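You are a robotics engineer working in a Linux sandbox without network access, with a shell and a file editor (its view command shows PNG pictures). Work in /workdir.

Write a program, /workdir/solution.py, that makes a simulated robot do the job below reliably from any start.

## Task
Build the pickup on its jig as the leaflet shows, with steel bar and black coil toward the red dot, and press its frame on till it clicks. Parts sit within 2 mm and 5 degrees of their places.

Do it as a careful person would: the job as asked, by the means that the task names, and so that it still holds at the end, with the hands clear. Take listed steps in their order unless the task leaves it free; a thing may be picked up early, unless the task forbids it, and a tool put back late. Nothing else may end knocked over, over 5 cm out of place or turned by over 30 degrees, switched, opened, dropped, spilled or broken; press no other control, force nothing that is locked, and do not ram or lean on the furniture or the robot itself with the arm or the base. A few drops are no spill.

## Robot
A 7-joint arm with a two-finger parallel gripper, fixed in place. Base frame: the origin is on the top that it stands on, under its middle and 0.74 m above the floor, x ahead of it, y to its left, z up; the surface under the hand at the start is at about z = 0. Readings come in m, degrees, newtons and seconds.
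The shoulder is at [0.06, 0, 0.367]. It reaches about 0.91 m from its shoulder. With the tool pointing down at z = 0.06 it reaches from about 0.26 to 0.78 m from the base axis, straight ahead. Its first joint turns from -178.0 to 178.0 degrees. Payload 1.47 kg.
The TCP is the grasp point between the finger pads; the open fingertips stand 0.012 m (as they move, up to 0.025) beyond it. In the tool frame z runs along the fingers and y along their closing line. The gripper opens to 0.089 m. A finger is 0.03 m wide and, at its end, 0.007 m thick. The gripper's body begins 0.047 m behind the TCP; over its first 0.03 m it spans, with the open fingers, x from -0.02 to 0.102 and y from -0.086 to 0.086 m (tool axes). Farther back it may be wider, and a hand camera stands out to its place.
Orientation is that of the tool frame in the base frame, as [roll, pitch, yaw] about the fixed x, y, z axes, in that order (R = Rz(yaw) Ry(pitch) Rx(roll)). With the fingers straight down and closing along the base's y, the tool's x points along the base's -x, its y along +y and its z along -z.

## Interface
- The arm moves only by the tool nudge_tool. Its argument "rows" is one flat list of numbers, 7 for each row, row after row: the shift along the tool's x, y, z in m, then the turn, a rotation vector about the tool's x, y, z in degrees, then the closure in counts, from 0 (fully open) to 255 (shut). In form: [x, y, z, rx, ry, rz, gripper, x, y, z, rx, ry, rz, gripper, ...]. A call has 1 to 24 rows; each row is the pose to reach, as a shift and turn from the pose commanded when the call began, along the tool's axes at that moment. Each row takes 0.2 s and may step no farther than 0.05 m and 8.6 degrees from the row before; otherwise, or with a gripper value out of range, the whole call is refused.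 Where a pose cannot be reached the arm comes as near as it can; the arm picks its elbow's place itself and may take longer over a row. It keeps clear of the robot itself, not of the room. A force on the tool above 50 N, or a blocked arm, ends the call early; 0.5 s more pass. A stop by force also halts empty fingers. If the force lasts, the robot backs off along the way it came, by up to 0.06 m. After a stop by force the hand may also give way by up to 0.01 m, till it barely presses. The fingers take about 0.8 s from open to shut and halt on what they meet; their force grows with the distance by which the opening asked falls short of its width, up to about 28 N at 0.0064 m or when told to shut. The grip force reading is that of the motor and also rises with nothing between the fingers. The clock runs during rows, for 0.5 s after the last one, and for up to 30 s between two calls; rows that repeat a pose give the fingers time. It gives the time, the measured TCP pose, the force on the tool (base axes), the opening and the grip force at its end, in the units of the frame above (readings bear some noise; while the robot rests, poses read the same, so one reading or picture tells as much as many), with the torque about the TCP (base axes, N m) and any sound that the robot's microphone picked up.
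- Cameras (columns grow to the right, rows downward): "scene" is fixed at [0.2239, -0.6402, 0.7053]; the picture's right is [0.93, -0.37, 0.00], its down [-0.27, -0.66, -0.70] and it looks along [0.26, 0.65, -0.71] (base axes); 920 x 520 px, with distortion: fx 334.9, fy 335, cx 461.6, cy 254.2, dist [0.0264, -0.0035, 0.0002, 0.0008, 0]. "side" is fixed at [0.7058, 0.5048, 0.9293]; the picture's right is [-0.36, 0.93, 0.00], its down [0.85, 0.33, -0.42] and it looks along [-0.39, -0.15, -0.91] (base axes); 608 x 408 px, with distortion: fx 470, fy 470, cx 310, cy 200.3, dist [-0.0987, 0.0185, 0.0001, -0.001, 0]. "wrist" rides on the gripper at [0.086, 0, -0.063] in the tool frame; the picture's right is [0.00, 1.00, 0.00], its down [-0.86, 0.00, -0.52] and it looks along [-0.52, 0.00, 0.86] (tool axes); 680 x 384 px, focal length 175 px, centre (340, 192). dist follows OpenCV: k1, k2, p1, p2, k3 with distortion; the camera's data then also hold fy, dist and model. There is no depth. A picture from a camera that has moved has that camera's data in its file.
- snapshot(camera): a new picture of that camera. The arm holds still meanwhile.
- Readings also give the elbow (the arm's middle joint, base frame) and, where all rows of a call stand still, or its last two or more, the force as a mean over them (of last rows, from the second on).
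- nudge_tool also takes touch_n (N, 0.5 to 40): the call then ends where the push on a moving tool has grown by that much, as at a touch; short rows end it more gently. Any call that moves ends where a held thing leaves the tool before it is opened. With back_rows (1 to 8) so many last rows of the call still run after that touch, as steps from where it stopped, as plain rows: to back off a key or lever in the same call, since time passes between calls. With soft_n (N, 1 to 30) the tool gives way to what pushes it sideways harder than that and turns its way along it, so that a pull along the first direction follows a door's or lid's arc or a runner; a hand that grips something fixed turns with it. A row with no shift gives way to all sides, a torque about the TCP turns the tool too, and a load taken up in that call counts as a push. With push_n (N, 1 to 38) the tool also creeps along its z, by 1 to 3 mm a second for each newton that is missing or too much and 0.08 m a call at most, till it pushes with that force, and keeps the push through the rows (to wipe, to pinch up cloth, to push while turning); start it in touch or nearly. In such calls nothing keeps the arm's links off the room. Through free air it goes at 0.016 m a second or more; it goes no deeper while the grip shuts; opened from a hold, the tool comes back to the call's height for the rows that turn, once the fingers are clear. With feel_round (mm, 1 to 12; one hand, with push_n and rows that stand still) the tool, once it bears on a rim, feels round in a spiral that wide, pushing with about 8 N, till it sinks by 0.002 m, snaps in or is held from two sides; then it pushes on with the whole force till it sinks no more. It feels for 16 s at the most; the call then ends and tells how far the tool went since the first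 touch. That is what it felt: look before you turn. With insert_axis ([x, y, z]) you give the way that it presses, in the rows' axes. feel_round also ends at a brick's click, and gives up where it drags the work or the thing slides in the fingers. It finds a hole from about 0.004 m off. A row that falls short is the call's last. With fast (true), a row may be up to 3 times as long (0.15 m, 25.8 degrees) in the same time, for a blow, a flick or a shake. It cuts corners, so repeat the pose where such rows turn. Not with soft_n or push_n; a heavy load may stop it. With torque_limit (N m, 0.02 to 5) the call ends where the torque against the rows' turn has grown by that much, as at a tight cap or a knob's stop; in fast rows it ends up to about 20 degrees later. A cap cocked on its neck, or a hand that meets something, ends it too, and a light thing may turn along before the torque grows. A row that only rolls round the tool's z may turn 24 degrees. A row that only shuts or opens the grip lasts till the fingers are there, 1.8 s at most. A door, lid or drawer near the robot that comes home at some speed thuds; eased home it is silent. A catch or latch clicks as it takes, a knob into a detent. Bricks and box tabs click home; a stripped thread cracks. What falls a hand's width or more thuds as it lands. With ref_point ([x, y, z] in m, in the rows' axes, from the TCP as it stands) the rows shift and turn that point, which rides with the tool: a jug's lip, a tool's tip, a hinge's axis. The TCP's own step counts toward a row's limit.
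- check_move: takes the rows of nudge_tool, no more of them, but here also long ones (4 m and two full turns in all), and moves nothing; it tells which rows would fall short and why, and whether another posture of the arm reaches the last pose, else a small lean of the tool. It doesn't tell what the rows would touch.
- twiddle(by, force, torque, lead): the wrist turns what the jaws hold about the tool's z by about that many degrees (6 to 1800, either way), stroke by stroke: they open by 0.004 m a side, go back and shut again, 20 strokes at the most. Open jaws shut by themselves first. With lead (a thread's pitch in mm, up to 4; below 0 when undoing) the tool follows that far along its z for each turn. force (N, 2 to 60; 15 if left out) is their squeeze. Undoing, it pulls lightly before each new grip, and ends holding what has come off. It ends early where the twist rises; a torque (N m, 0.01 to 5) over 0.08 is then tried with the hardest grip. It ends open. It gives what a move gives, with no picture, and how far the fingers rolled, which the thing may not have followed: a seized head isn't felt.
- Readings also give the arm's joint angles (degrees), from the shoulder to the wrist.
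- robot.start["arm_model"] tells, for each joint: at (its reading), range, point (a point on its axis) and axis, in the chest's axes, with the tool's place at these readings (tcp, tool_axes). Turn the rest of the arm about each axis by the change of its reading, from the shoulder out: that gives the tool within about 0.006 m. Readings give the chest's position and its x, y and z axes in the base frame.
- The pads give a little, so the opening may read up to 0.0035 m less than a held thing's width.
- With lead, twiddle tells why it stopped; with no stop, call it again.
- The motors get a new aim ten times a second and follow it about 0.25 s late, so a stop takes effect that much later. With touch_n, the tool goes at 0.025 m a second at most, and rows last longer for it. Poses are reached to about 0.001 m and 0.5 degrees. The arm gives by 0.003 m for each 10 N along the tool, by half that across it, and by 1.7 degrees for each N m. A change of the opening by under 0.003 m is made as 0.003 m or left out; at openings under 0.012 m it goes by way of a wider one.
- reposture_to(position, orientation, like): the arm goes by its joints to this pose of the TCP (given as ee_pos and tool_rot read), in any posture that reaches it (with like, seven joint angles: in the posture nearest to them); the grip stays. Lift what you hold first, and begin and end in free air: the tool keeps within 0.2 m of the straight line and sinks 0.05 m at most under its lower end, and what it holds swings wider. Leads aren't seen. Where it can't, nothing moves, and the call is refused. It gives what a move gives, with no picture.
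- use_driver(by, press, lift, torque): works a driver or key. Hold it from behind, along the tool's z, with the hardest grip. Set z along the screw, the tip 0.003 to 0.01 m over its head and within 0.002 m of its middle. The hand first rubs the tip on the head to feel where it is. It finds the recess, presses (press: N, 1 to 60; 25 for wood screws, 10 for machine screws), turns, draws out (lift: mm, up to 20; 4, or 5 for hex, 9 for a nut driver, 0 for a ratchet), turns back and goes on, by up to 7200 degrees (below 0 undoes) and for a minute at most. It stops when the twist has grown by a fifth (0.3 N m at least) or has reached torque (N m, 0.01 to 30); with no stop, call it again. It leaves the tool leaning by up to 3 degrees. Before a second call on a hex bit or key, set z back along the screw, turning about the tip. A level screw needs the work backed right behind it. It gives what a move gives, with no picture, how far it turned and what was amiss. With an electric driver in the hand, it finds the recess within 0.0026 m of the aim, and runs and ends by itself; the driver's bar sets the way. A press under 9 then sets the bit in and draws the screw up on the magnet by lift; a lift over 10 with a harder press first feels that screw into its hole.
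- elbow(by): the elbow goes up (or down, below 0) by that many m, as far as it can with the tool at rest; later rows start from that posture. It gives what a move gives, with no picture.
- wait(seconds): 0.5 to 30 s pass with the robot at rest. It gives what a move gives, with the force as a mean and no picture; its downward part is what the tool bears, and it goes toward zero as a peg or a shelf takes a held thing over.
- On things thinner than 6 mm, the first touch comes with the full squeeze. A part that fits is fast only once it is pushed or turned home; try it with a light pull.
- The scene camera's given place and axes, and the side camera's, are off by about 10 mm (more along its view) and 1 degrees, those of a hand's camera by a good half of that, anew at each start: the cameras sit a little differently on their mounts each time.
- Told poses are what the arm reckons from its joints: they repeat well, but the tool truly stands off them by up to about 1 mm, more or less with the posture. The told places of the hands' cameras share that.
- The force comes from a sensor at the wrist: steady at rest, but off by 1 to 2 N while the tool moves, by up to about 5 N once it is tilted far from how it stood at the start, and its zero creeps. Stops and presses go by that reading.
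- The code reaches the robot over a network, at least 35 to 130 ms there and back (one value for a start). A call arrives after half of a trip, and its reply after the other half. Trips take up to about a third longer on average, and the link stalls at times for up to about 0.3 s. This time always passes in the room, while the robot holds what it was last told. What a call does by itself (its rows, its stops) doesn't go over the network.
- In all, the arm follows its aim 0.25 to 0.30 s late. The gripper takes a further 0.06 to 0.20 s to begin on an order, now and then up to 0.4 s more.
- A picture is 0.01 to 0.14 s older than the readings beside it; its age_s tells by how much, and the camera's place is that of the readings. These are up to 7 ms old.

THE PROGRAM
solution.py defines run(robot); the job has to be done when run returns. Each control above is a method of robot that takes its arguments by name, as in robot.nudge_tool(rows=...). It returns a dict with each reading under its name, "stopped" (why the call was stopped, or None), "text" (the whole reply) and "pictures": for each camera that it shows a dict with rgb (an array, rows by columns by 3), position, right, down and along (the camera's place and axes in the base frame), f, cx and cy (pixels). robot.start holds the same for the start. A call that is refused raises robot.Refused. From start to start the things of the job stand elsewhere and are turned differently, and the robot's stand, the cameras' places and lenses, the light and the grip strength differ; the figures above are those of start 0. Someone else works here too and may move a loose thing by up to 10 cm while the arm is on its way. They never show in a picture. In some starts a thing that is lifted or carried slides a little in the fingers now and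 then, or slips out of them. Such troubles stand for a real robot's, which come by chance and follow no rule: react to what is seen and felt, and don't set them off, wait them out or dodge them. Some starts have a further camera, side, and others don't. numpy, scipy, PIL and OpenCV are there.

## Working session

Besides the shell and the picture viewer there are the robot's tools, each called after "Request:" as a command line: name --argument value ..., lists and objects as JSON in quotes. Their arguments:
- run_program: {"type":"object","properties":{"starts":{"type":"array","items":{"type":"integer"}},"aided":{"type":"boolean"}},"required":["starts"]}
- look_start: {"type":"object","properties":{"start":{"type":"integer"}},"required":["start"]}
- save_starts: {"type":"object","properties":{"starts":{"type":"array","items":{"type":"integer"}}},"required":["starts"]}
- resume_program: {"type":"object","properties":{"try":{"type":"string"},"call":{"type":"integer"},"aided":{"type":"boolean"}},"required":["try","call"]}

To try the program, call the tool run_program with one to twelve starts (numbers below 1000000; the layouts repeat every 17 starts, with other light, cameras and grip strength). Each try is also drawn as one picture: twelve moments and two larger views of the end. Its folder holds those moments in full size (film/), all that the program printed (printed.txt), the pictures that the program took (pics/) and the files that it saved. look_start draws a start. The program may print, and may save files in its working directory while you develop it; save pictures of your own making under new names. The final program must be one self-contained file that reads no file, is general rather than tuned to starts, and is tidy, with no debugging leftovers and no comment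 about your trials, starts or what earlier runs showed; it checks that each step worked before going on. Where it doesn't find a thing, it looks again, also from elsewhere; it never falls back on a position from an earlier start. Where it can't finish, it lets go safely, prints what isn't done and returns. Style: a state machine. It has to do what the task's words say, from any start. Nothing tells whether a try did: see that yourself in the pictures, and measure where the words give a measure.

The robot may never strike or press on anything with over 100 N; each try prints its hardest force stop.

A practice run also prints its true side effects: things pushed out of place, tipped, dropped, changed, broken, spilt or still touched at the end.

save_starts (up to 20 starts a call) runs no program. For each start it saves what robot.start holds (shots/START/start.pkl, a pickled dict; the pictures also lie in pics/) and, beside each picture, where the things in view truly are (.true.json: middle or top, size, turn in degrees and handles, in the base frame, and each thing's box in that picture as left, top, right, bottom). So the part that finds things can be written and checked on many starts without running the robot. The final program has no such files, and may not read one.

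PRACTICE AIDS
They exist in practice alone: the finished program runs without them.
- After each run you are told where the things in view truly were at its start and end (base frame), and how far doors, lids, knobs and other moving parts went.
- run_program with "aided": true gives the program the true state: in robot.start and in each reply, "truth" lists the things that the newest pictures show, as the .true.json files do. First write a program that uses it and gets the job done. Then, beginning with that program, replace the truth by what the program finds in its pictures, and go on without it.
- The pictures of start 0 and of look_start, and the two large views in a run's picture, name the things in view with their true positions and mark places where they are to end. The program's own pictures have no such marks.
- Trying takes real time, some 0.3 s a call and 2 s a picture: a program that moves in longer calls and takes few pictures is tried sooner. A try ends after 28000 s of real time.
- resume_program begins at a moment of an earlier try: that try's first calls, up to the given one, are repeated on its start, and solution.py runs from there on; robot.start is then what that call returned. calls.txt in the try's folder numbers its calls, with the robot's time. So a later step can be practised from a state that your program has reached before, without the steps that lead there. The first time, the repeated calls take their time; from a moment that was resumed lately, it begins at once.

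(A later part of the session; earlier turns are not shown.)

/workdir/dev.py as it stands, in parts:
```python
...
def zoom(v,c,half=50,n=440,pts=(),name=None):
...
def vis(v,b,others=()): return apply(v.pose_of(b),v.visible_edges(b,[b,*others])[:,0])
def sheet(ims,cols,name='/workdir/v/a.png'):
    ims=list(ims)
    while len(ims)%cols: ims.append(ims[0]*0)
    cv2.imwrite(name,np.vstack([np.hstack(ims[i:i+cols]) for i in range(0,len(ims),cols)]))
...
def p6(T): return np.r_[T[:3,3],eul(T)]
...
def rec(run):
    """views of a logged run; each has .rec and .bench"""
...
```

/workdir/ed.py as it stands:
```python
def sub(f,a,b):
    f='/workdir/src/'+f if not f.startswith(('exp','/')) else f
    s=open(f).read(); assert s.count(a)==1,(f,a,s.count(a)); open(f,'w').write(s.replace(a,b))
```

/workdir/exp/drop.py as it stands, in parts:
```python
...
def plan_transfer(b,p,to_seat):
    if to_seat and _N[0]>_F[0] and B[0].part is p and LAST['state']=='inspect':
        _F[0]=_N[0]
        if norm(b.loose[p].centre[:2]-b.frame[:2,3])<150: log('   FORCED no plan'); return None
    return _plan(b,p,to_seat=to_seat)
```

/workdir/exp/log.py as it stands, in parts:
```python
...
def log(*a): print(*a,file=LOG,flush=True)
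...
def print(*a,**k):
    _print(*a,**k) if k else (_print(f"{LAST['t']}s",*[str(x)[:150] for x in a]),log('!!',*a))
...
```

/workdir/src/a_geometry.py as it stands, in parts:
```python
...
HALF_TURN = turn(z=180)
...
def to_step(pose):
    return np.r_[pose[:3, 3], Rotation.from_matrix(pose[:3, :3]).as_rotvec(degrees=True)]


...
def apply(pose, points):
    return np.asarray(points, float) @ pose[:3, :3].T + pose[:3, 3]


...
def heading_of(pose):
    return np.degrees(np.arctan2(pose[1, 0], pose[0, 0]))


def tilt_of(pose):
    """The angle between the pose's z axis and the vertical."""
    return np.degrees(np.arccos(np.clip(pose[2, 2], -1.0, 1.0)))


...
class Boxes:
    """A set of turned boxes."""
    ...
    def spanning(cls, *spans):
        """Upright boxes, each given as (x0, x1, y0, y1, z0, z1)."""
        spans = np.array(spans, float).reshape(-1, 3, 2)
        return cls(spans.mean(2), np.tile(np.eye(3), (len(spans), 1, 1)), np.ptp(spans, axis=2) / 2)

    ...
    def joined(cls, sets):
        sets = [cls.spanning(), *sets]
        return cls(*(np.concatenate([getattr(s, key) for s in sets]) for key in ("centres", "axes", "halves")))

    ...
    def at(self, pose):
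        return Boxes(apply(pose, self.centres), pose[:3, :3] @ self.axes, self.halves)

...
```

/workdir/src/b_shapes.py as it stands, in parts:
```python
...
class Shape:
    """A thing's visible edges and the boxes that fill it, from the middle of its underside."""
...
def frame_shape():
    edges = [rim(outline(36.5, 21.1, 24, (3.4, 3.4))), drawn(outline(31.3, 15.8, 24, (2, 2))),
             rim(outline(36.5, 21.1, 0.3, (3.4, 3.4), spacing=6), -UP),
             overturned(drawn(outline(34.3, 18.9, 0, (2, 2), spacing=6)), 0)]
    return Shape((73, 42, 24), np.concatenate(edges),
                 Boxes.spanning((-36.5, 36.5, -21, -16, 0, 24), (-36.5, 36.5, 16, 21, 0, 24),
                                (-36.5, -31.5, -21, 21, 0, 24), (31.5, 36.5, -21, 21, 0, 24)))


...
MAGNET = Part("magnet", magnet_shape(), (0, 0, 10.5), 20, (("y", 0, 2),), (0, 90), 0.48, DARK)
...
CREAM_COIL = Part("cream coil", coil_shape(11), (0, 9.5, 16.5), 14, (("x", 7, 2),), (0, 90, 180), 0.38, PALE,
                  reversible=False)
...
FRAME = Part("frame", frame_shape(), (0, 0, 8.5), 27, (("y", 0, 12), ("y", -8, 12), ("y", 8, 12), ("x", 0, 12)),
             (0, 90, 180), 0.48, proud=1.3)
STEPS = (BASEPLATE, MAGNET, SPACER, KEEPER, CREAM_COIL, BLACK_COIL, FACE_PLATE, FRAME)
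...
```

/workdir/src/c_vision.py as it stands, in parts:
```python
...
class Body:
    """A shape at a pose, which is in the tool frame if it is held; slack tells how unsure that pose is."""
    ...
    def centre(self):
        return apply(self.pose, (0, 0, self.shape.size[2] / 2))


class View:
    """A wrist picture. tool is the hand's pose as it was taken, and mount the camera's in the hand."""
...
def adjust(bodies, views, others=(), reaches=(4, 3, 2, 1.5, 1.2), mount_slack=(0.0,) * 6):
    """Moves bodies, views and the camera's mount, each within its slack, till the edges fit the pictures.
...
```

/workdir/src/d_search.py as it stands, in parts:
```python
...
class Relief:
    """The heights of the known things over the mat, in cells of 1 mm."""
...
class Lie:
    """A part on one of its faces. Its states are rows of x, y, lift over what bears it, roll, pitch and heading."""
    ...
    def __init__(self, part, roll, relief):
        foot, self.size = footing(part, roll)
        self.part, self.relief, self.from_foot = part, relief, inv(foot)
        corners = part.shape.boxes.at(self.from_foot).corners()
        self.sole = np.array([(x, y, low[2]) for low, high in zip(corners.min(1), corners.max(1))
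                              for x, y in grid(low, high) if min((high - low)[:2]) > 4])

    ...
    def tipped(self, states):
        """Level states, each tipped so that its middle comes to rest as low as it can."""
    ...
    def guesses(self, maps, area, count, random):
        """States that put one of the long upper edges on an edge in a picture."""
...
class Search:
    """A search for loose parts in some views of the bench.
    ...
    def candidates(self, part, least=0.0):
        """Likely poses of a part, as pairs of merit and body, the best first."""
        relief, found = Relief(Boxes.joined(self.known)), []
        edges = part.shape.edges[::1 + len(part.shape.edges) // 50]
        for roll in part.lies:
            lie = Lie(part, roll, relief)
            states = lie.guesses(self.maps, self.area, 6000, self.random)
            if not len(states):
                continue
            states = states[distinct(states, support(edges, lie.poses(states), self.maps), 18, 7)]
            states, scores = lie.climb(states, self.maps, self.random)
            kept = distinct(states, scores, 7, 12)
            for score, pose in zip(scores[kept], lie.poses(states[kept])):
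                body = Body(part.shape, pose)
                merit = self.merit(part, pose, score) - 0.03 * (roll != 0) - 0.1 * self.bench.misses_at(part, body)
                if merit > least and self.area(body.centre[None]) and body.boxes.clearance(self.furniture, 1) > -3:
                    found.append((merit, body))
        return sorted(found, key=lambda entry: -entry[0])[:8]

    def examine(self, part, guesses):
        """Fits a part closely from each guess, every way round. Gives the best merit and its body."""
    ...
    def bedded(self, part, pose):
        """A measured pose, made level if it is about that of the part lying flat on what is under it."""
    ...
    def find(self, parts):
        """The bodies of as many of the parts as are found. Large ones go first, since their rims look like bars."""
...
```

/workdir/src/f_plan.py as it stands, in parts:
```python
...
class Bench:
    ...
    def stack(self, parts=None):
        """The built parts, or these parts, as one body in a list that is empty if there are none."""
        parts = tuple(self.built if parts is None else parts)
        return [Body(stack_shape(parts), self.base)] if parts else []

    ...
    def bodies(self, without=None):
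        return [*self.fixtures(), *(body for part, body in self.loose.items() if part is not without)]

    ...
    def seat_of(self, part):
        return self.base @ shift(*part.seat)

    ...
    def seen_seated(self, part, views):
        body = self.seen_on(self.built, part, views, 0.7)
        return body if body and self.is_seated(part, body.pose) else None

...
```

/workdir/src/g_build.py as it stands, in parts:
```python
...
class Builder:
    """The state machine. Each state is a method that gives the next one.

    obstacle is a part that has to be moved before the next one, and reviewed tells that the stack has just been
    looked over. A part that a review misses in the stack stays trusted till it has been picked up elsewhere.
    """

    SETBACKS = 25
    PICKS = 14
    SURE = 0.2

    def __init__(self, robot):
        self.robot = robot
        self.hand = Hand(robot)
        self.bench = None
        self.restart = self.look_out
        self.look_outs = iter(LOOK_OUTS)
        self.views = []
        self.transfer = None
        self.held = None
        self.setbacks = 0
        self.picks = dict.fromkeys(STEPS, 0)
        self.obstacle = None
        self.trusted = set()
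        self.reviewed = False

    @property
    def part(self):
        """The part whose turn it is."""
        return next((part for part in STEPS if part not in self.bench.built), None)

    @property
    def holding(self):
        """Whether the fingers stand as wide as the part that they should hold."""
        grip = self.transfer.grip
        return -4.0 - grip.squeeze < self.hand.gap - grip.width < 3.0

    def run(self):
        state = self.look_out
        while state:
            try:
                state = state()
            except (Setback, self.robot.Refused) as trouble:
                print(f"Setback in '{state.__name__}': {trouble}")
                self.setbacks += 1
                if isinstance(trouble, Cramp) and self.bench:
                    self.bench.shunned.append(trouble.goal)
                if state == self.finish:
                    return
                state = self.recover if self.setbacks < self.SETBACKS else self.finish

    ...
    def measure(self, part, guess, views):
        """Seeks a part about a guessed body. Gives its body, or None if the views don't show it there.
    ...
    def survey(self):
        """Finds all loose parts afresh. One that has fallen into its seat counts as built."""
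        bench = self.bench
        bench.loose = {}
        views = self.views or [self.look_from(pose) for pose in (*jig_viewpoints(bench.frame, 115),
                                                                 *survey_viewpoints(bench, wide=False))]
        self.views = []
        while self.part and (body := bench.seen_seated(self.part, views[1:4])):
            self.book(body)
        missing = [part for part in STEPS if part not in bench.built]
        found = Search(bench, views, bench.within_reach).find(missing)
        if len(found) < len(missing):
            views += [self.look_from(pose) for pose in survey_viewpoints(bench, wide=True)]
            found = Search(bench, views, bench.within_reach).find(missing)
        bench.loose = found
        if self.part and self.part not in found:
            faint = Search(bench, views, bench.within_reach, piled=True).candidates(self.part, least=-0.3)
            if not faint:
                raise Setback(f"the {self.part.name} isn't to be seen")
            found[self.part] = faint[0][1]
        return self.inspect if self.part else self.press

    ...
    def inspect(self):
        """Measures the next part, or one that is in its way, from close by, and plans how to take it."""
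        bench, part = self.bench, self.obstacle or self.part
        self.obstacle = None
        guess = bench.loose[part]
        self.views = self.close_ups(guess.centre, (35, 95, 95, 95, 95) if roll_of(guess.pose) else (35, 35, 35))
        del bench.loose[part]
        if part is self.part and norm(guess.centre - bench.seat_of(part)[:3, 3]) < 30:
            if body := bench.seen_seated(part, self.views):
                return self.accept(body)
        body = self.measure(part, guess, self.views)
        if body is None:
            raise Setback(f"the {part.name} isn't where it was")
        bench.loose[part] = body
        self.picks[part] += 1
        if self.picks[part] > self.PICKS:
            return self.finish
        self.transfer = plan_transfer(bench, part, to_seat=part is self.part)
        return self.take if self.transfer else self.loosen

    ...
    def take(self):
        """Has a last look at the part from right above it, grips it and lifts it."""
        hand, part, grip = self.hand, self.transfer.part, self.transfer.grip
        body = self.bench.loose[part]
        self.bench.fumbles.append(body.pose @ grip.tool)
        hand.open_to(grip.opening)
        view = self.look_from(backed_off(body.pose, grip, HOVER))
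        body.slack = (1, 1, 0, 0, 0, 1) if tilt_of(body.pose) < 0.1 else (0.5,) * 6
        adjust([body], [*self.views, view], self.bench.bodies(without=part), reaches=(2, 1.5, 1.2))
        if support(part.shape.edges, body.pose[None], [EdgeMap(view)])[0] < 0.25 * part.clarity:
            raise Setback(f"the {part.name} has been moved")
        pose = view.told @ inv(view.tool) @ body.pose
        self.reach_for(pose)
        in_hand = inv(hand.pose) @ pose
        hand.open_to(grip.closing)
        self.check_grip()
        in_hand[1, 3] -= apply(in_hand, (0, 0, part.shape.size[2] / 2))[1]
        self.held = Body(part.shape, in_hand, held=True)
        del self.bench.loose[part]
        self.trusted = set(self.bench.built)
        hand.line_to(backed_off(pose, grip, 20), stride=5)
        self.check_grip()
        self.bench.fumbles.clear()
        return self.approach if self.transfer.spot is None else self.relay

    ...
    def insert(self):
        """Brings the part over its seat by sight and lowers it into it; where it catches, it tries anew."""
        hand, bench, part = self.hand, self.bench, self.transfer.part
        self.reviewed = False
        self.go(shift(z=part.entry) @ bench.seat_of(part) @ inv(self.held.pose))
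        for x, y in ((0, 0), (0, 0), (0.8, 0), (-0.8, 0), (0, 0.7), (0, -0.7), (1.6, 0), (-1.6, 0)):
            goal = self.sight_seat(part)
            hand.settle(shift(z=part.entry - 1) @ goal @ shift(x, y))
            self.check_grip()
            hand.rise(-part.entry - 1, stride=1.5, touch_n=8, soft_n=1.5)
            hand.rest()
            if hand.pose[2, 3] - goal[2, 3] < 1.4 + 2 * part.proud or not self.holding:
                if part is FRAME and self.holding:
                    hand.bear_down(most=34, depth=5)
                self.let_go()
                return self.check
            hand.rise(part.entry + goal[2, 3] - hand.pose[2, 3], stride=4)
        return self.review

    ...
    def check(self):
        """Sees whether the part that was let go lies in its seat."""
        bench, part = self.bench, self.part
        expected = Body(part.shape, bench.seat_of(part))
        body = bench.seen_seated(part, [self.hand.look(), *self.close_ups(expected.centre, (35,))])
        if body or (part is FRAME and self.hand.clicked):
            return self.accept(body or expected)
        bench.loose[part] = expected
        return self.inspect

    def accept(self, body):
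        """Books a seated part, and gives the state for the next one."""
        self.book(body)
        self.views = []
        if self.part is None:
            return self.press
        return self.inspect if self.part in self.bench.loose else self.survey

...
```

View /workdir/v/a.png

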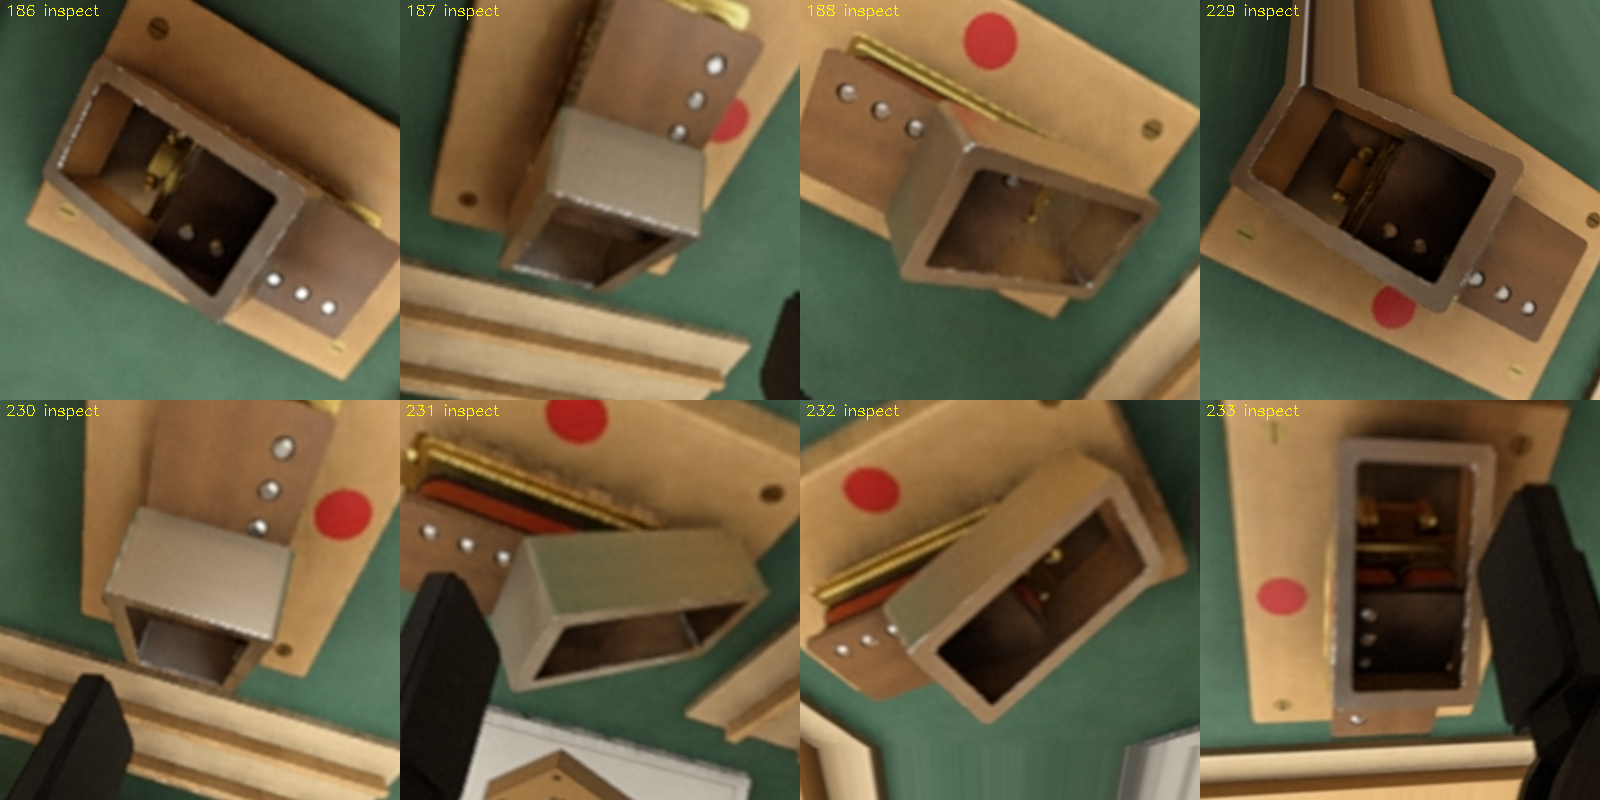

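```bash
cd /workdir && cat > t19.py <<'E'
import glob,re,collections,sys
R=collections.defaultdict(list); S=[]
for f in sorted(glob.glob('runs/*/log.txt')):
    n=int(f[5:8])
    if n<int(sys.argv[1]) or n in(37,38,39): continue
    cur=None; t0=0; st=''
    for l in open(f):
        m=re.match(r'\[([\d.]+)s c\d+ v\d+\] (\w+) (.*?) ?q ',l)
        if m:
            st=m[2]; part=m[3]; t=float(m[1])
            if st=='insert': cur=[]; R[part].append((f[5:-8],cur))
            if st in('approach','relay'): t0=t
        m=re.match(r'   insert \[(.*?)\]',l)
        if m: cur.append(round(float(m[1].split()[2])))
        if 'Setback' in l and 'left the tool' in l: S.append((f[5:-8],st,part,re.search(r'row (\d+)',l)[1]))
for p,L in R.items():
    L=[x for x in L if x[1]]
    print(p,len(L),'first try',sum(len(c)==1 for _,c in L),[(r.replace('start',''),c) for r,c in L if len(c)>1 and not (r=='041_start114' and p=='cream coil')])
print(collections.Counter((s[1]) for s in S)); print([s[1][0]+':'+s[2][:5]+':'+s[3] for s in S])
E
python3 t19.py 26
```

```text
baseplate 71 first try 69 [('040_5', [4, 0]), ('041_116', [4, 0])]
magnet 70 first try 58 [('034_67', [2, 2, 1, -1]), ('034_69', [2, 0]), ('035_79', [2, 0]), ('035_82', [2, -1]), ('035_88', [3, 1]), ('036_3', [1, 0]), ('036_8', [2, 0]), ('036_9', [1, -1]), ('040_12', [2, -1]), ('040_5', [2, 0]), ('041_102', [2, 0]), ('041_115', [2, 2, 2, 6])]
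spacer 68 first try 55 [('026_46', [6, -1]), ('026_61', [5, 0]), ('034_62', [6, 5, 1]), ('034_63', [5, 0]), ('034_67', [5, 0]), ('035_84', [6, 0]), ('035_92', [6, 0]), ('036_4', [6, 0]), ('040_14', [16, 15, 16, -1]), ('040_9', [6, 6, 0]), ('041_102', [16, 0]), ('041_112', [6, 5, 0]), ('041_116', [5, -1])]
steel bar 71 first try 65 [('026_56', [4, 16, 16, 16, 16, 16, 16, 15]), ('034_73', [5, 0]), ('034_77', [5, 1]), ('041_114', [7, 8]), ('041_114', [9, 8, 16, 8, 6, 6]), ('041_115', [8, 8, 16, 0])]
cream coil 73 first try 59 [('026_48', [10, 0]), ('034_62', [11, 11, 1]), ('035_80', [11, 11, 1]), ('040_5', [11, 12, 1]), ('040_9', [11, 0])]
black coil 64 first try 53 [('034_64', [11, 0]), ('034_70', [11, 0]), ('035_81', [9, 9, 9, -1]), ('035_84', [11, 0]), ('036_0', [10, 0]), ('036_4', [11, 11, 0]), ('036_8', [12, 0]), ('040_15', [11, 11, 0]), ('041_106', [11, 0]), ('041_110', [9, -1]), ('041_116', [11, 0])]
face plate 62 first try 56 [('026_52', [3, 0]), ('026_54', [3, 0]), ('034_68', [3, 0]), ('035_80', [2, -1]), ('036_8', [4, 1]), ('040_5', [3, 0])]
frame 62 first try 47 [('026_47', [18, 18, 2]), ('026_52', [22, 21, 2]), ('026_54', [18, 1]), ('026_61', [17, 21, 2]), ('035_78', [19, 2]), ('035_84', [21, 1]), ('035_86', [17, 2]), ('035_88', [18, 18, 2]), ('036_3', [18, 2]), ('040_11', [22, 2]), ('040_2', [20, 20, 20, 20, 21, 20, 20, 17]), ('040_2', [20, 20, 21, 1]), ('040_5', [18, 2]), ('041_109', [18, 1]), ('041_114', [18, 21, 1])]
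Counter({'relay': 18, 'approach': 9, 'insert': 2, 'recover': 2, 'take': 2, 'press': 1, 'finish': 1})
['p::5', 'a:space:18', 'r:black:14', 'r:black:14', 'r:frame:8', 'r:magne:6', 'a:steel:3', 'r:frame:13', 'r:basep:7', 'i:space:1', 'a:face :7', 'r:frame:6', 'r:space:1', 'a:space:6', 'r:frame:4', 'a:space:12', 'r:cream:15', 'r:cream:5', 'i:magne:1', 'r:black:4', 'r:cream:8', 't:cream:1', 'r:cream:3', 'a:black:16', 'a:magne:5', 'r:steel:6', 'r:black:8', 't:black:1', 'f:black:1', 'r:space:2', 'a:steel:6', 'a:magne:6', 'r:magne:10', 'r:space:17', 'r:steel:8']
```

```bash
cd /workdir && export OMP_NUM_THREADS=1; cat > t20.py <<'E'
from dev import *
V=rec('041_start114'); ims=[]
for i in [157,166,167,169,177,178,376,377]:
    v=V[i]; b=v.bench; pts=[]
    if i in (167,169): pts=[vis(v,Body(CREAM_COIL.shape,v.rec['held'],held=True))]
    ims.append(zoom(v,apply(b.frame,(0,0,48)),48,400,pts))
sheet(ims,4)
E
python3 t20.py
```

```text
(no output)
```

View /workdir/v/a.png

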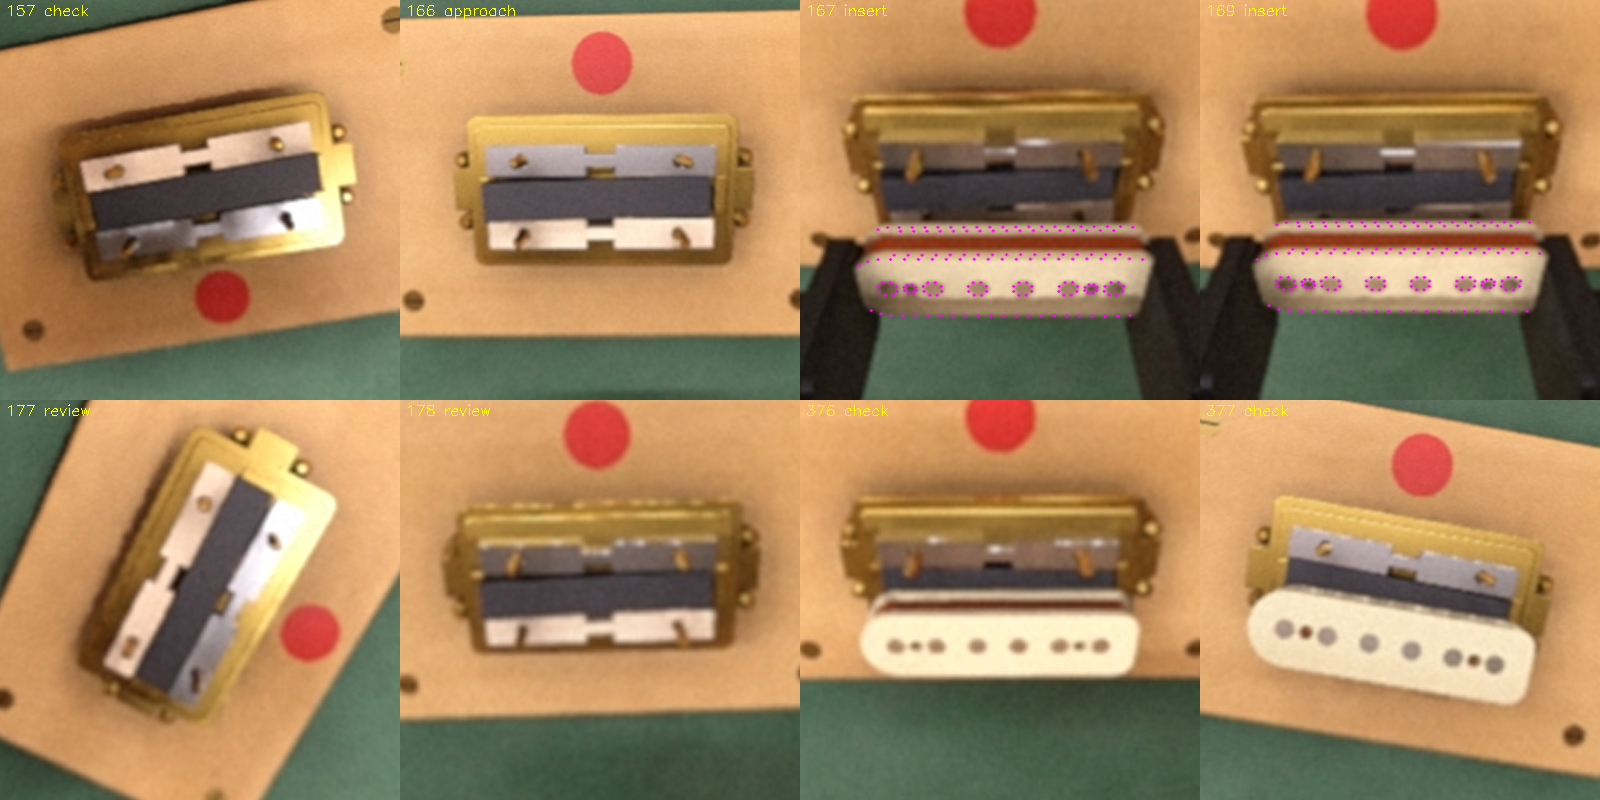

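```bash
cd /workdir && export OMP_NUM_THREADS=1; cat runs/041_start114/log.txt | cut -c1-150 | grep -v -e share -e unw -e "found" -e "take" -e "gap" | sed -n '/459.5s/,/DROP spacer/p' | tail -14;  cat > t21.py <<'E'
from dev import *
V=rec(sys.argv[1]); n=0
while n<len(V):
    st=V[n].rec['state']; k=n
    while k<len(V) and V[k].rec['state']==st: k+=1
    b=V[n].bench
    if b and st in('check','review','survey') and 1<=len(b.built)<=4 and (st=='check' or len(b.built)>1) and n<int(sys.argv[2]):
        W=V[n:k] if st=='check' else V[n+1:n+4]
        body=Body(MAGNET.shape,b.seat_of(MAGNET),(1,1,1,2,1,1)); under=b.stack(p for p in STEPS[:len(b.built)+(st=='check')] if p is not MAGNET)
        r=adjust([body,b.jig],W,under,reaches=(3,2,1.5,1.2)); e=to_step(inv(b.seat_of(MAGNET))@body.pose)
        body=Body(MAGNET.shape,b.seat_of(MAGNET),(1,1,2,3,3,2)); r2=adjust([body,b.jig],W,under,reaches=(3,3,2,1.5,1.2)); e2=to_step(inv(b.seat_of(MAGNET))@body.pose)
        print(n,st,len(b.built),e,r[0].round(2),e2,r2[0].round(2))
    n=k
E
python3 t21.py 041_start114 260;  cat runs/041_start115/log.txt | cut -c1-150 | grep -v -e share -e unw -e "found" -e "take" -e "gap" | sed -n '/insert magnet/,/inspect spacer/p' | head -30
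```

```text
[459.5s c326 v57] recover magnet q [  2  12   5 155  -5  14  11]
[463.9s c329 v57] survey magnet q [  1   1   6 155  -1  24   8]
   presence magnet 1.06
   seated? magnet False [ 1.4 -1.2  1.4 -1.5 -1.2 -0.5]
[519.6s c376 v69] inspect magnet q [  38   30  -49  116   31   47 -119]
   presence magnet 0.95
   seated? magnet True [ 0.3 -0.8  0.2  0.5 -0.4  0.5]
[551.5s c392 v72] inspect spacer q [ 30  11 -16 154  11  16  84]
   examine 0.82 [237.5 145.9  -0.   -3.8   0.2 -18.4]
   plan spacer (True, 58, 4.0, array([ -0. ,  12. ,  22.9, 180. ,   0. ,  90. ]), 'tilt', 0)
[609.1s c423 v76] approach spacer q [ 33  52 -18  92  23  40 112]
   DROP spacer [215.3 133.7  62.2   0.   -0.6 177.2]
76 survey 2 [ 1.44 -1.26  1.3  -1.71 -1.6  -0.43] 0.75 [ 1.52 -1.33  1.45 -1.9  -2.29 -0.57] 0.8
100 check 2 [ 0.46  0.01  1.03 -8.33 -0.03  0.19] 0.32 [  0.64   0.02   2.45 -11.    -4.06   0.47] 0.5
114 survey 3 [ 0.78 -0.82  1.5   2.36  0.48 -0.22] 0.27 [ 0.9  -0.72  1.82  4.76  0.58 -0.16] 0.36
138 survey 3 [ 0.85 -0.6   1.19 -2.3  -1.46  1.34] 0.65 [ 0.87 -0.68  1.19 -2.79 -2.11  1.44] 0.7
156 check 3 [ 0.69 -0.31 -0.44 -3.06  0.33 -0.3 ] 0.46 [ 1.15 -0.35 -0.23 -5.32  1.67 -0.99] 0.52
175 review 4 [ 0.94 -0.19  0.89  0.31 -0.27 -0.17] 0.39 [ 1.05 -0.12  1.65 -1.99 -1.81  0.38] 0.42
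201 review 4 [ 0.6   0.11  1.34  0.4  -0.03 -0.26] 0.43 [ 0.76  0.09  1.91 -2.17 -1.3   0.27] 0.49
225 review 4 [ 0.54  0.26  1.29  0.96 -0.51  0.15] 0.47 [ 0.65  0.22  1.72 -1.47 -1.59  0.5 ] 0.53
251 review 4 [ 0.96 -0.17  1.73 -1.4  -1.19 -0.33] 0.54 [ 1.12 -0.17  1.81 -1.76 -1.6  -0.41] 0.62
[201.6s c153 v25] insert magnet q [  0   6 -31 161  16  14  -1]
   in hand 1.14 [-0.1  0.3  0.2] [0.4 0.7 0. ] base [ 0.1 -0.1  0.1]
   stop stopped in row 15: the force on the tool changed by as much  [ 352.8 -215.3   66.2] [-0.7  0.5  0.6]
   insert [ 0.8 -1.3  2.1] [-0.7  0.5  0.6] 10.1
   in hand 1.03 [-0.1  0.1  0.1] [-0.1 -0.3  0.2] base [ 0.1 -0.1  0.1]
   stop stopped in row 14: the force on the tool changed by as much  [ 353.2 -214.1   66.3] [-1.   0.6  0.7]
   insert [ 0.8 -0.1  2.3] [-1.   0.6  0.7] 10.1
   in hand 1.09 [-0.2  0.1  0.2] [0.  0.1 0. ] base [ 0.1 -0.1  0.1]
   stop stopped in row 13: the force on the tool changed by as much  [ 351.9 -215.2   66.3] [-0.5  0.4  0.2]
   insert [-0.5 -1.2  2.1] [-0.5  0.4  0.2] 10.1
   in hand 0.98 [ 0.1 -0.  -0.1] [-0.  -0.2  0. ] base [ 0.1 -0.1  0.1]
   stop stopped in row 11: the held thing left the tool; the command [ 351.1 -213.5   70.1] [-0.5  0.3 -0.1]
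   insert [-1.3  0.6  6. ] [-0.5  0.3 -0.1] 0.0
[278.1s c221 v29] check magnet q [ -1  11 -32 151  16  20  -2]
   presence magnet 0.92
   seated? magnet False [ 0.1 -0.6  1.6  0.1 -0.3 -1.1]
[282.9s c227 v31] inspect magnet q [  1   6 -32 163  14  12  -5]
   presence magnet 0.91
   seated? magnet True [ 0.2 -0.4 -0.4  1.3 -0.  -0.8]
[304.6s c244 v34] inspect spacer q [-35  13  -2 150   1  17  42]
```

```bash
cd /workdir && export OMP_NUM_THREADS=1; python3 - <<'E'
import glob,re,collections
Z=collections.defaultdict(list)
for f in sorted(glob.glob('runs/*/log.txt')):
    if int(f[5:8])<26 or int(f[5:8]) in(37,38,39): continue
    for l in open(f):
        m=re.match(r'\[([\d.]+)s c\d+ v\d+\] (\w+) (.*?) ?q ',l)
        if m: part=m[3]
        m=re.match(r'   insert \[(.*?)\]',l)
        if m and float(m[1].split()[2])<3.5: Z[part].append(float(m[1].split()[2]))
for p in ('magnet','spacer','steel bar','black coil','face plate'): print(p,[z for z in sorted(Z[p]) if z>0.2],sum(z<=0.2 for z in Z[p]))
from ed import sub
sub('b_shapes.py','''    return Shape((73, 42, 24), np.concatenate(edges),
                 Boxes.spanning((-36.5, 36.5, -21, -16, 0, 24), (-36.5, 36.5, 16, 21, 0, 24),
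                                (-36.5, -31.5, -21, 21, 0, 24), (31.5, 36.5, -21, 21, 0, 24)))
''','''    half = Boxes.spanning((-36.5, 36.5, 20, 21, 0, 24), (35.5, 36.5, -21, 21, 0, 24),
                          (-36.5, 36.5, 16, 21, 22, 24), (31.5, 36.5, -21, 21, 22, 24))
    return Shape((73, 42, 24), np.concatenate(edges), Boxes.joined([half, half.at(HALF_TURN)]))
''')
sub('d_search.py','''if min((high - low)[:2]) > 4])''','''if np.median(high - low) > 5.1])''')
sub('d_search.py','''        """Likely poses of a part, as pairs of merit and body, the best first."""
        relief, found = Relief(Boxes.joined(self.known)), []
        edges = part.shape.edges[::1 + len(part.shape.edges) // 50]
        for roll in part.lies:
            lie = Lie(part, roll, relief)
            states = lie.guesses(self.maps, self.area, 6000, self.random)
            if not len(states):
                continue
''','''        """Likely poses of a part, as pairs of merit and body, the best first. It may also lie astride the stack."""
        relief, base, found = Relief(Boxes.joined(self.known)), self.bench.base, []
        edges = part.shape.edges[::1 + len(part.shape.edges) // 50]
        astride = np.array([(*apply(base, (x, 0, 0))[:2], 0, 0, 0, heading_of(base)) for x in range(-48, 49, 3)])
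        for roll in part.lies:
            lie = Lie(part, roll, relief)
            states = np.concatenate([lie.guesses(self.maps, self.area, 6000, self.random), lie.tipped(astride.copy())])
''')
E
cat > t22.py <<'E'
from dev import *
import warnings; warnings.simplefilter('ignore')
V=rec('041_start110')
for a,n in ((166,12),(189,12),(209,12),(234,12)):
    b=V[a+3].bench; b.loose={}
    print(a,[(round(float(m),2),p6(inv(b.frame)@x.pose).round().astype(int).tolist()) for m,x in Search(b,V[a:a+n],b.within_reach).candidates(FRAME,-0.3)[:3]])
ims=[]
for idx in ([186,187,188],[229,230,231,232,233]):
    views=[V[i] for i in idx]; b=views[0].bench; guess=b.loose.pop(FRAME)
    s=Search(b,views,lambda p:norm(p[:,:2]-guess.centre[:2],axis=1)<60)
    m,body=s.examine(FRAME,[guess.pose,*(x.pose for _,x in s.candidates(FRAME)[:3])])
    print(idx,round(m,2),p6(inv(b.frame)@body.pose)); ims+=[zoom(v,body.centre,60,400,[vis(v,body,b.bodies())]) for v in views]
    body.pose=s.bedded(FRAME,body.pose); b.loose[FRAME]=body; t=plan_transfer(b,FRAME,True); print(t and (t.grip.width,p6(t.grip.tool),tilt_of(body.pose@t.grip.tool)))
sheet(ims,4)
E
python3 t22.py
```

```text
magnet [0.6, 0.6, 0.6, 0.7, 0.7, 0.9, 0.9, 0.9, 0.9, 1.0, 1.4, 1.4, 1.4, 1.4, 1.5, 1.6, 1.8, 1.9, 2.1, 2.1, 2.1, 2.1, 2.1, 2.2, 2.2, 2.3, 2.9] 57
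spacer [0.3, 0.3, 0.3, 0.4, 0.4, 0.5, 0.5, 0.6, 0.7] 58
steel bar [0.4, 0.5, 0.6, 0.6] 64
black coil [0.3, 0.3, 0.3, 0.3, 0.3, 0.3, 0.4, 0.4, 0.5, 0.5, 0.6, 0.8] 52
face plate [0.3, 0.3, 0.3, 0.4, 0.4, 0.5, 0.5, 0.5, 0.5, 0.6, 0.6, 0.6, 0.7, 1.9, 3.0, 3.0, 3.1, 3.4] 49
166 [(0.44, [-28, 0, 38, 0, 30, 179]), (-0.06, [-39, 1, 60, -180, -29, 0]), (-0.29, [209, -20, 35, 86, -1, -91])]
189 [(0.45, [-28, 0, 38, 0, 30, 180]), (-0.03, [-40, 0, 61, 179, 28, 180]), (-0.23, [-7, 0, 46, -1, -16, -1])]
209 [(0.45, [-28, 0, 38, 0, -30, 0]), (-0.03, [-40, 1, 60, -180, 29, 180]), (-0.29, [-42, -52, 63, 139, 30, 180])]
234 [(0.44, [-28, 0, 38, 0, -30, 0]), (-0.07, [-40, 1, 60, -180, -29, -1]), (-0.27, [-42, -52, 63, -140, -30, 0])]
[186, 187, 188] 0.43 [-28.05   0.35  38.23  -0.16 -29.55  -0.08]
(np.float64(42.0), array([ 11.08,   0.  ,  29.37, 180.  ,  24.  ,   0.  ]), np.float64(174.44521060717113))
[229, 230, 231, 232, 233] 0.43 [-28.12   0.17  38.57  -0.05 -29.5   -0.28]
(np.float64(42.0), array([ 11.08,   0.  ,  29.37, 180.  ,  24.  ,   0.  ]), np.float64(174.50373072508225))
```

```bash
cd /workdir && export OMP_NUM_THREADS=1; python3 - <<'E'
from ed import sub
sub('g_build.py','''    obstacle is a part that has to be moved before the next one, and reviewed tells that the stack has just been
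    looked over. A part that a review misses in the stack stays trusted till it has been picked up elsewhere.
''','''    obstacle is a part that has to be moved before the next one, reviewed tells that the stack has just been looked
    over, and sunk that the part last held was felt to go down into its seat. A part that a review misses in the
    stack stays trusted till it has been picked up elsewhere.
''')
sub('g_build.py','''    SURE = 0.2

''','''    SURE = 0.2
    NUDGES = ((0, 0), (0, 0), (0.8, 0), (-0.8, 0), (0, 0.7), (0, -0.7), (1.6, 0), (-1.6, 0))

''')
sub('g_build.py','''        self.trusted = set()
        self.reviewed = False
''','''        self.trusted = set()
        self.reviewed = False
        self.sunk = False
''')
sub('g_build.py','''    def run(self):
''','''    @property
    def may_book(self):
        """Whether the next part counts as built once it is seen in its seat.

        A magnet that has fallen in may ride on an end stop, which hardly shows, so it has to be put in again.
        """
        return self.part is not MAGNET or self.sunk or MAGNET in self.trusted

    def run(self):
''')
sub('g_build.py','''        while self.part and (body := bench.seen_seated''','''        while self.part and self.may_book and (body := bench.seen_seated''')
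sub('g_build.py','''        if part is self.part and norm(guess.centre - bench.seat_of(part)[:3, 3]) < 30:
            if body := bench.seen_seated(part, self.views):
                return self.accept(body)
        body = self.measure(part, guess, self.views)
''','''        at_seat = part is self.part and norm(guess.centre - bench.seat_of(part)[:3, 3]) < 30
        body = bench.seen_seated(part, self.views) if at_seat else None
        if body and self.may_book:
            return self.accept(body)
        body = body or self.measure(part, guess, self.views)
''')
sub('g_build.py','''        self.trusted = set(self.bench.built)
''','''        self.trusted, self.sunk = set(self.bench.built), False
''')
sub('g_build.py','''        for x, y in ((0, 0), (0, 0), (0.8, 0), (-0.8, 0), (0, 0.7), (0, -0.7), (1.6, 0), (-1.6, 0)):
''','''        for tries, (x, y) in enumerate(self.NUDGES):
''')
sub('g_build.py','''            if hand.pose[2, 3] - goal[2, 3] < 1.4 + 2 * part.proud or not self.holding:
                if part is FRAME and self.holding:
''','''            self.sunk = self.holding and hand.pose[2, 3] - goal[2, 3] < 0.9 + 0.1 * tries + 2.3 * part.proud
            if self.sunk or not self.holding:
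                if self.sunk and part is FRAME:
''')
sub('g_build.py','''        if body or (part is FRAME and self.hand.clicked):
''','''        if (body and self.may_book) or (part is FRAME and self.hand.clicked):
''')
E
cat > t23.py <<'E'
from dev import *
import warnings; warnings.simplefilter('ignore')
for run,a,n in (('041_start114',69,3),('041_start115',31,3)):
    V=rec(run); views=V[a:a+n]; b=views[0].bench; del b.loose[MAGNET]
    body=b.seen_seated(MAGNET,views); b.loose[MAGNET]=body; t=plan_transfer(b,MAGNET,True); print(t.spot is None,t.grip.play,p6(t.grip.tool))
    v=View.__new__(View)
V=rec('041_start114'); b=V[60].bench; b.loose={}
print({p.name:p6(inv(b.frame)@x.pose).round().tolist() for p,x in Search(b,V[57:69],b.within_reach).find(list(STEPS[1:])).items()})
E
python3 t23.py; cat ev8.py | head -30 | cut -c1-200
```

```text
True 4.0 [  0.     0.    27.26 180.     0.     0.  ]
True 4.0 [  0.     0.    27.26 180.     0.     0.  ]
{'face plate': [170.0, -90.0, 16.0, -1.0, 0.0, -1.0], 'frame': [-171.0, -18.0, 15.0, -1.0, 0.0, -166.0], 'magnet': [1.0, -1.0, 37.0, 1.0, -2.0, -1.0], 'spacer': [238.0, 147.0, 0.0, -4.0, 0.0, 161.0], 'steel bar': [-157.0, -162.0, 7.0, 132.0, 1.0, 156.0], 'cream coil': [107.0, 131.0, 0.0, 0.0, -1.0, -84.0], 'black coil': [218.0, 16.0, 9.0, -1.0, -17.0, -173.0]}
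"""replays every logged survey: what the search finds now against what the close-ups then showed"""
from dev import *
from multiprocessing import Pool
import re,time,warnings; warnings.simplefilter('ignore'); cv2.setNumThreads(1)
def cases(d):
    L=open(d+'/log.txt').read().split('\n'); out=[]
    for i,l in enumerate(L):
        m=re.match(r'\[.* v(\d+)\] survey (.*?) q',l)
        if not m or 'calibrate' in [x for x in L[:i] if x.startswith('[')][-1]: continue
        nxt=[k for k in range(i+1,len(L)) if L[k].startswith('[')]
        if len(nxt)<2 or f'inspect {m[2]}' not in L[nxt[0]]: continue
        ex=[x for x in L[nxt[0]:nxt[1]] if 'examine' in x]
        if ex and float(ex[0].split()[1])>0.2: out.append((d,int(m[1]),m[2],[float(x) for x in ex[0].split('[')[1].strip(' ]').split()]))
    return out
def job(c):
    d,n,name,t=c; V=rec(d)[n:n+12]; b=V[-1].bench; b.loose={}; part=next(p for p in STEPS if p.name==name); b.built=list(STEPS[:STEPS.index(part)]); t0=time.time()
    s=Search(b,V,b.within_reach); T=Body(part.shape,b.frame@shift(*t[:3])@turn(*t[3:]))
    f=s.find([p for p in STEPS if p not in b.built]); t1=time.time()-t0
    b.loose={p:x for p,x in f.items() if p is not part}; cs=Search(b,V,b.within_reach).candidates(part)
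    good=[m for m,x in cs if norm(x.centre-T.centre)<7]; bad=[m for m,x in cs if norm(x.centre-T.centre)>15]
    return f"{d[14:]:12s} v{n:3d} {name:11s} {str(np.round(t).astype(int).tolist()):32s} {'ok ' if part in f and norm(f[part].centre-T.centre)<7 else 'BAD'} {len(f)}/{8-len(b.built)} {max(good+[-1]):.
if __name__=='__main__':
    C=[c for d in logged(26,int(sys.argv[2]) if len(sys.argv)>2 else 999) if int(d[14:17])>=int(sys.argv[1]) and os.path.exists(d+'/log.txt') for c in cases(d)]
    seen=set(); C=[c for c in C if (k:=(c[0],c[2],round(c[3][0]/6),round(c[3][1]/6))) not in seen and not seen.add(k)]
    C+=[('/workdir/runs/036_start9',83,'face plate',[.8,14.75,52.55,-1.2,0,-2.3]),('/workdir/runs/036_start9',103,'face plate',[.8,14.75,52.55,-1.2,0,-2.3]),('/workdir/runs/036_start1',85,'black coil'
    with Pool(2) as P:
        for r in P.imap(job,C): print(r,flush=True)
```

```bash
cd /workdir && export OMP_NUM_THREADS=1; timeout 570 python3 ev8.py 40 > ev8.txt 2>&1; wc -l ev8.txt; grep -c " ok " ev8.txt; grep BAD ev8.txt | cut -c1-200; sort -k1,1 ev8.txt | awk '{print $(NF-2), $0}' | sort -n | head -8 | cut -c1-180
```

```text
78 ev8.txt
76
040_start14  v125 steel bar   [-208, -470, -2, 93, 0, 0]       BAD 5/5 -1.00/0.22 6s
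040_start5   v 21 baseplate   [69, -226, 0, 0, 1, 8]           BAD 8/8 -1.00/0.68 9s
1/1 040_start2   v100 frame       [-51, 0, 36, 0, 34, 180]         ok  1/1 0.30/-1.00 2s
1/1 040_start2   v115 frame       [-51, 0, 37, 0, 34, 180]         ok  1/1 0.35/-1.00 2s
1/1 040_start2   v131 frame       [4, -98, 0, 0, 0, 163]           ok  1/1 0.60/0.00 2s
1/1 040_start2   v163 frame       [25, -135, 0, 0, 0, 0]           ok  1/1 0.03/-1.00 2s
1/1 040_start2   v187 frame       [25, -135, 0, 0, 0, 0]           ok  1/1 0.18/-1.00 2s
1/1 040_start2   v191 frame       [16, -184, 24, 180, 0, -8]       ok  1/1 0.39/-1.00 2s
1/1 040_start9   v 99 frame       [-104, -15, 15, 23, 0, -62]      ok  1/1 0.40/-1.00 2s
1/1 040_start9   v118 frame       [113, -193, 25, -180, 0, 40]     ok  1/1 0.27/-1.00 2s
```

```bash
cd /workdir && export OMP_NUM_THREADS=1; grep -A8 " v21\] survey" runs/040_start5/log.txt | cut -c1-170; timeout 400 python3 ev7.py "range(240,480)" | cut -c1-200; cat runs/040_start2/log.txt | cut -c1-150 | grep -v -e share -e unw -e "take" -e "gap" -e "in hand" -e "stop " -e bear | sed -n '/v131\] survey/,$p' | sed 's/ q \[.*//; s/  */ /g' | tr '\n' ';' | cut -c1-3800
```

```text
[179.7s c135 v21] survey baseplate q [-56   6   8 148  -3  25   0]
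   presence baseplate -0.9
   found baseplate:[97, -162, 0, 0, 0, 2] magnet:[-135, 59, 12, 3, -24, 174] spacer:[150, 165, 0, 1, 1, -164] steel bar:[116, 5, 9, 92, -11, 58] cream coil:[-70, -168, 0,
[232.2s c182 v33] inspect baseplate q [ -17   17  -29  126   14   39 -100]
   unwind [ -5  29 -43 137  45  28 -26] 
   unwound [-51 -21   1 123   0  78  90] 1.0
   examine 0.43 [  68.7 -226.2   -0.5    0.2    0.6    8.2]
   plan baseplate (True, 42, 4.0, array([  0. ,   0. ,  27.1, 180. ,   0. ,   0. ]), 'tilt', 0)
[264.2s c199 v36] take baseplate q [-49  19  -1 142   0  19  90]
17
(369, 'face plate', False, ' drag[  4. -45.]', True, [86, -37, 13, -32, 6, -82], 0.4)
(370, 'face plate', False, ' drag[45. -0.]', True, [-104, 116, 4, -3, -5, -143], 0.3)
(420, 'face plate', False, ' drag[ -8. -44.] drag[ 22. -39.] drag[ 42. -15.]', True, [-113, -22, 8, 9, 10, 52], 0.8)
(477, 'face plate', False, ' drag[  3. -20.] drag[  8. -44.] drag[ 42. -15.]', True, [-84, -26, 16, -7, 24, 164], 0.7)
(355, 'magnet', False, ' drag[ 15. -13.]', True, [83, 32, 0, 0, 0, -94], 1.7)
0.9791666666666666 1.0 1.7
[1173.2s c870 v131] survey frame; presence frame -0.36; found frame:[4, -99, 0, 0, 0, 164];[1239.5s c923 v143] inspect frame; examine 0.69 [ 4.1 -98.4 0.1 -0.1 -0.1 163.2]; FORCED no plan;[1257.9s c935 v146] loosen frame; drag (array([ 0. , -4. , 49.7, 180. , 0. , 90. ]), array([ 34.4, -29. , 0. ])); dragged [ -0.3 -0.3 -19.7] [0.2 1.1 0.3];[1287.0s c953 v146] inspect frame; examine 0.69 [ 23.4 -118. -0.2 -0.1 0.3 -17.8]; plan frame (True, 42, 4.0, array([ 0. , 0. , 36.1, 180. , 0. , 0. ]), 'tilt', 0);[1320.1s c976 v150] approach frame; presence baseplate 0.2;[1325.0s c980 v151] review frame; presence baseplate 0.88; presence face plate 0.97;[1399.4s c1035 v163] survey frame; presence frame -0.3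; found frame:[25, -136, 0, 0, 0, -1];[1399.4s c1035 v163] inspect frame; examine 0.72 [ 25.3 -135.3 0.1 0.3 0.1 -0.3]; plan frame (True, 42, 4.0, array([ 0. , 0. , 36.1, 180. , 0. , 0. ]), 'tilt', 0);[1447.8s c1065 v167] approach frame;[1447.8s c1065 v167] insert frame; insert [ 0.7 0.3 19.8] [ 0.4 0.9 -0.2] 42.0; insert [ 0.2 0.9 20.5] [0.2 1.1 0.4] 42.0; insert [ 1.1 0.1 19.8] [ 0.5 1.1 -0.1] 42.0; insert [-0.6 -0.3 20.5] [0.4 0.9 0.7] 42.0; insert [ 0.3 -1.2 20.8] [0.2 1.2 0.5] 42.0; insert [ 0.8 0.6 20.5] [0.3 1.2 0.3] 42.0; insert [ 2.1 0.4 19.9] [ 0.4 1.2 -0.4] 42.0; insert [-1.6 -0. 16.8] [ 0.4 1. -0.2] 42.0;[1571.2s c1180 v175] review frame; presence baseplate 0.9; presence face plate 0.97;[1638.6s c1229 v187] survey frame; presence frame -0.59; found frame:[25, -135, 0, 0, 0, -179];[1638.6s c1229 v187] inspect frame; examine 0.71 [ 25. -134.9 0. 0.2 0.2 0.2]; plan frame (True, 42, 4.0, array([ 0. , 0. , 36.1, 180. , 0. , 0. ]), 'tilt', 0);[1695.7s c1268 v191] approach frame;[1695.7s c1268 v191] insert frame; DROP frame [ 18.3 -107.6 68.5 0.1 0.2 0.4];!! Setback in 'insert': DROP frame;[1699.3s c1271 v191] recover frame;[1703.1s c1274 v191] survey frame; presence frame -0.6; found frame:[16, -183, 2, 4, 2, 174];[1760.3s c1321 v203] inspect frame; examine 0.27 [ 16.1 -183.5 24.1 179.9 0.4 -7.7]; plan frame (array([ 25. , -135. , 26.7, -105.7, -0. , -135. ]), 73, 4.5, array([ -0. , -8.6, 0.2, -0. , -24. , -90. ]), 'tilt', 24);[1809.4s c1351 v207] relay frame;[1823.2s c1358 v207] inspect frame; examine 0.37 [ 19.4 -130.4 21.9 91.8 -0. 45.3]; plan frame (array([ 25. , -135. , 12.9, 38. , 0. , 90. ]), np.float64(73.0), 4.5, array([ 0., 17., 12., 90., -90., 0.]), 'tilt', 0);[1889.8s c1404 v213] relay frame;[1902.1s c1411 v213] inspect frame; examine 0.74 [ 22.9 -135.7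 0.1 0.1 0. 90.1]; plan frame (True, 42, 4.0, array([ 0. , 0. , 36.1, 180. , 0. , 0. ]), 'tilt', 0);[1941.1s c1439 v217] approach frame; presence baseplate 0.35;[1947.0s c1443 v218] review frame; presence baseplate 0.81; presence face plate 1.01;[2019.1s c1496 v230] survey frame; presence frame -0.59; found frame:[26, -135, 0, 0, 0, -179];[2019.1s c1496 v230] inspect frame; examine 0.68 [ 25.6 -134.9 0.2 -0.4 -0.2 -179.6]; plan frame (True, 42, 4.0, array([ 0. , 0. , 36.1, 180. , 0. , 0. ]), 'tilt', 0);[2070.2s c1530 v234] approach frame;[2070.2s c1530 v234] insert frame; insert [ 0.9 -0.4 20.1] [0.2 1.3 0.2] 42.0; insert [ 0.7 -0.2 20.2] [0.1 1.2 0.3] 42.0; insert [ 1.9 1. 21.3] [0.1 1.1 0.7] 42.0; insert [-0.4 0.4 1.1] [-0.2 1.1 1. ] 42.0;[2150.2s c1600 v238] check frame; presence frame 1.28; seated? frame True [-0.2 1. 1. 0.2 -0.1 -0.2];[2155.2s c1606 v240] press ; heard snap;[2188.4s c1631 v240] finish ;!! The pickup is built and its frame has clicked.;
```

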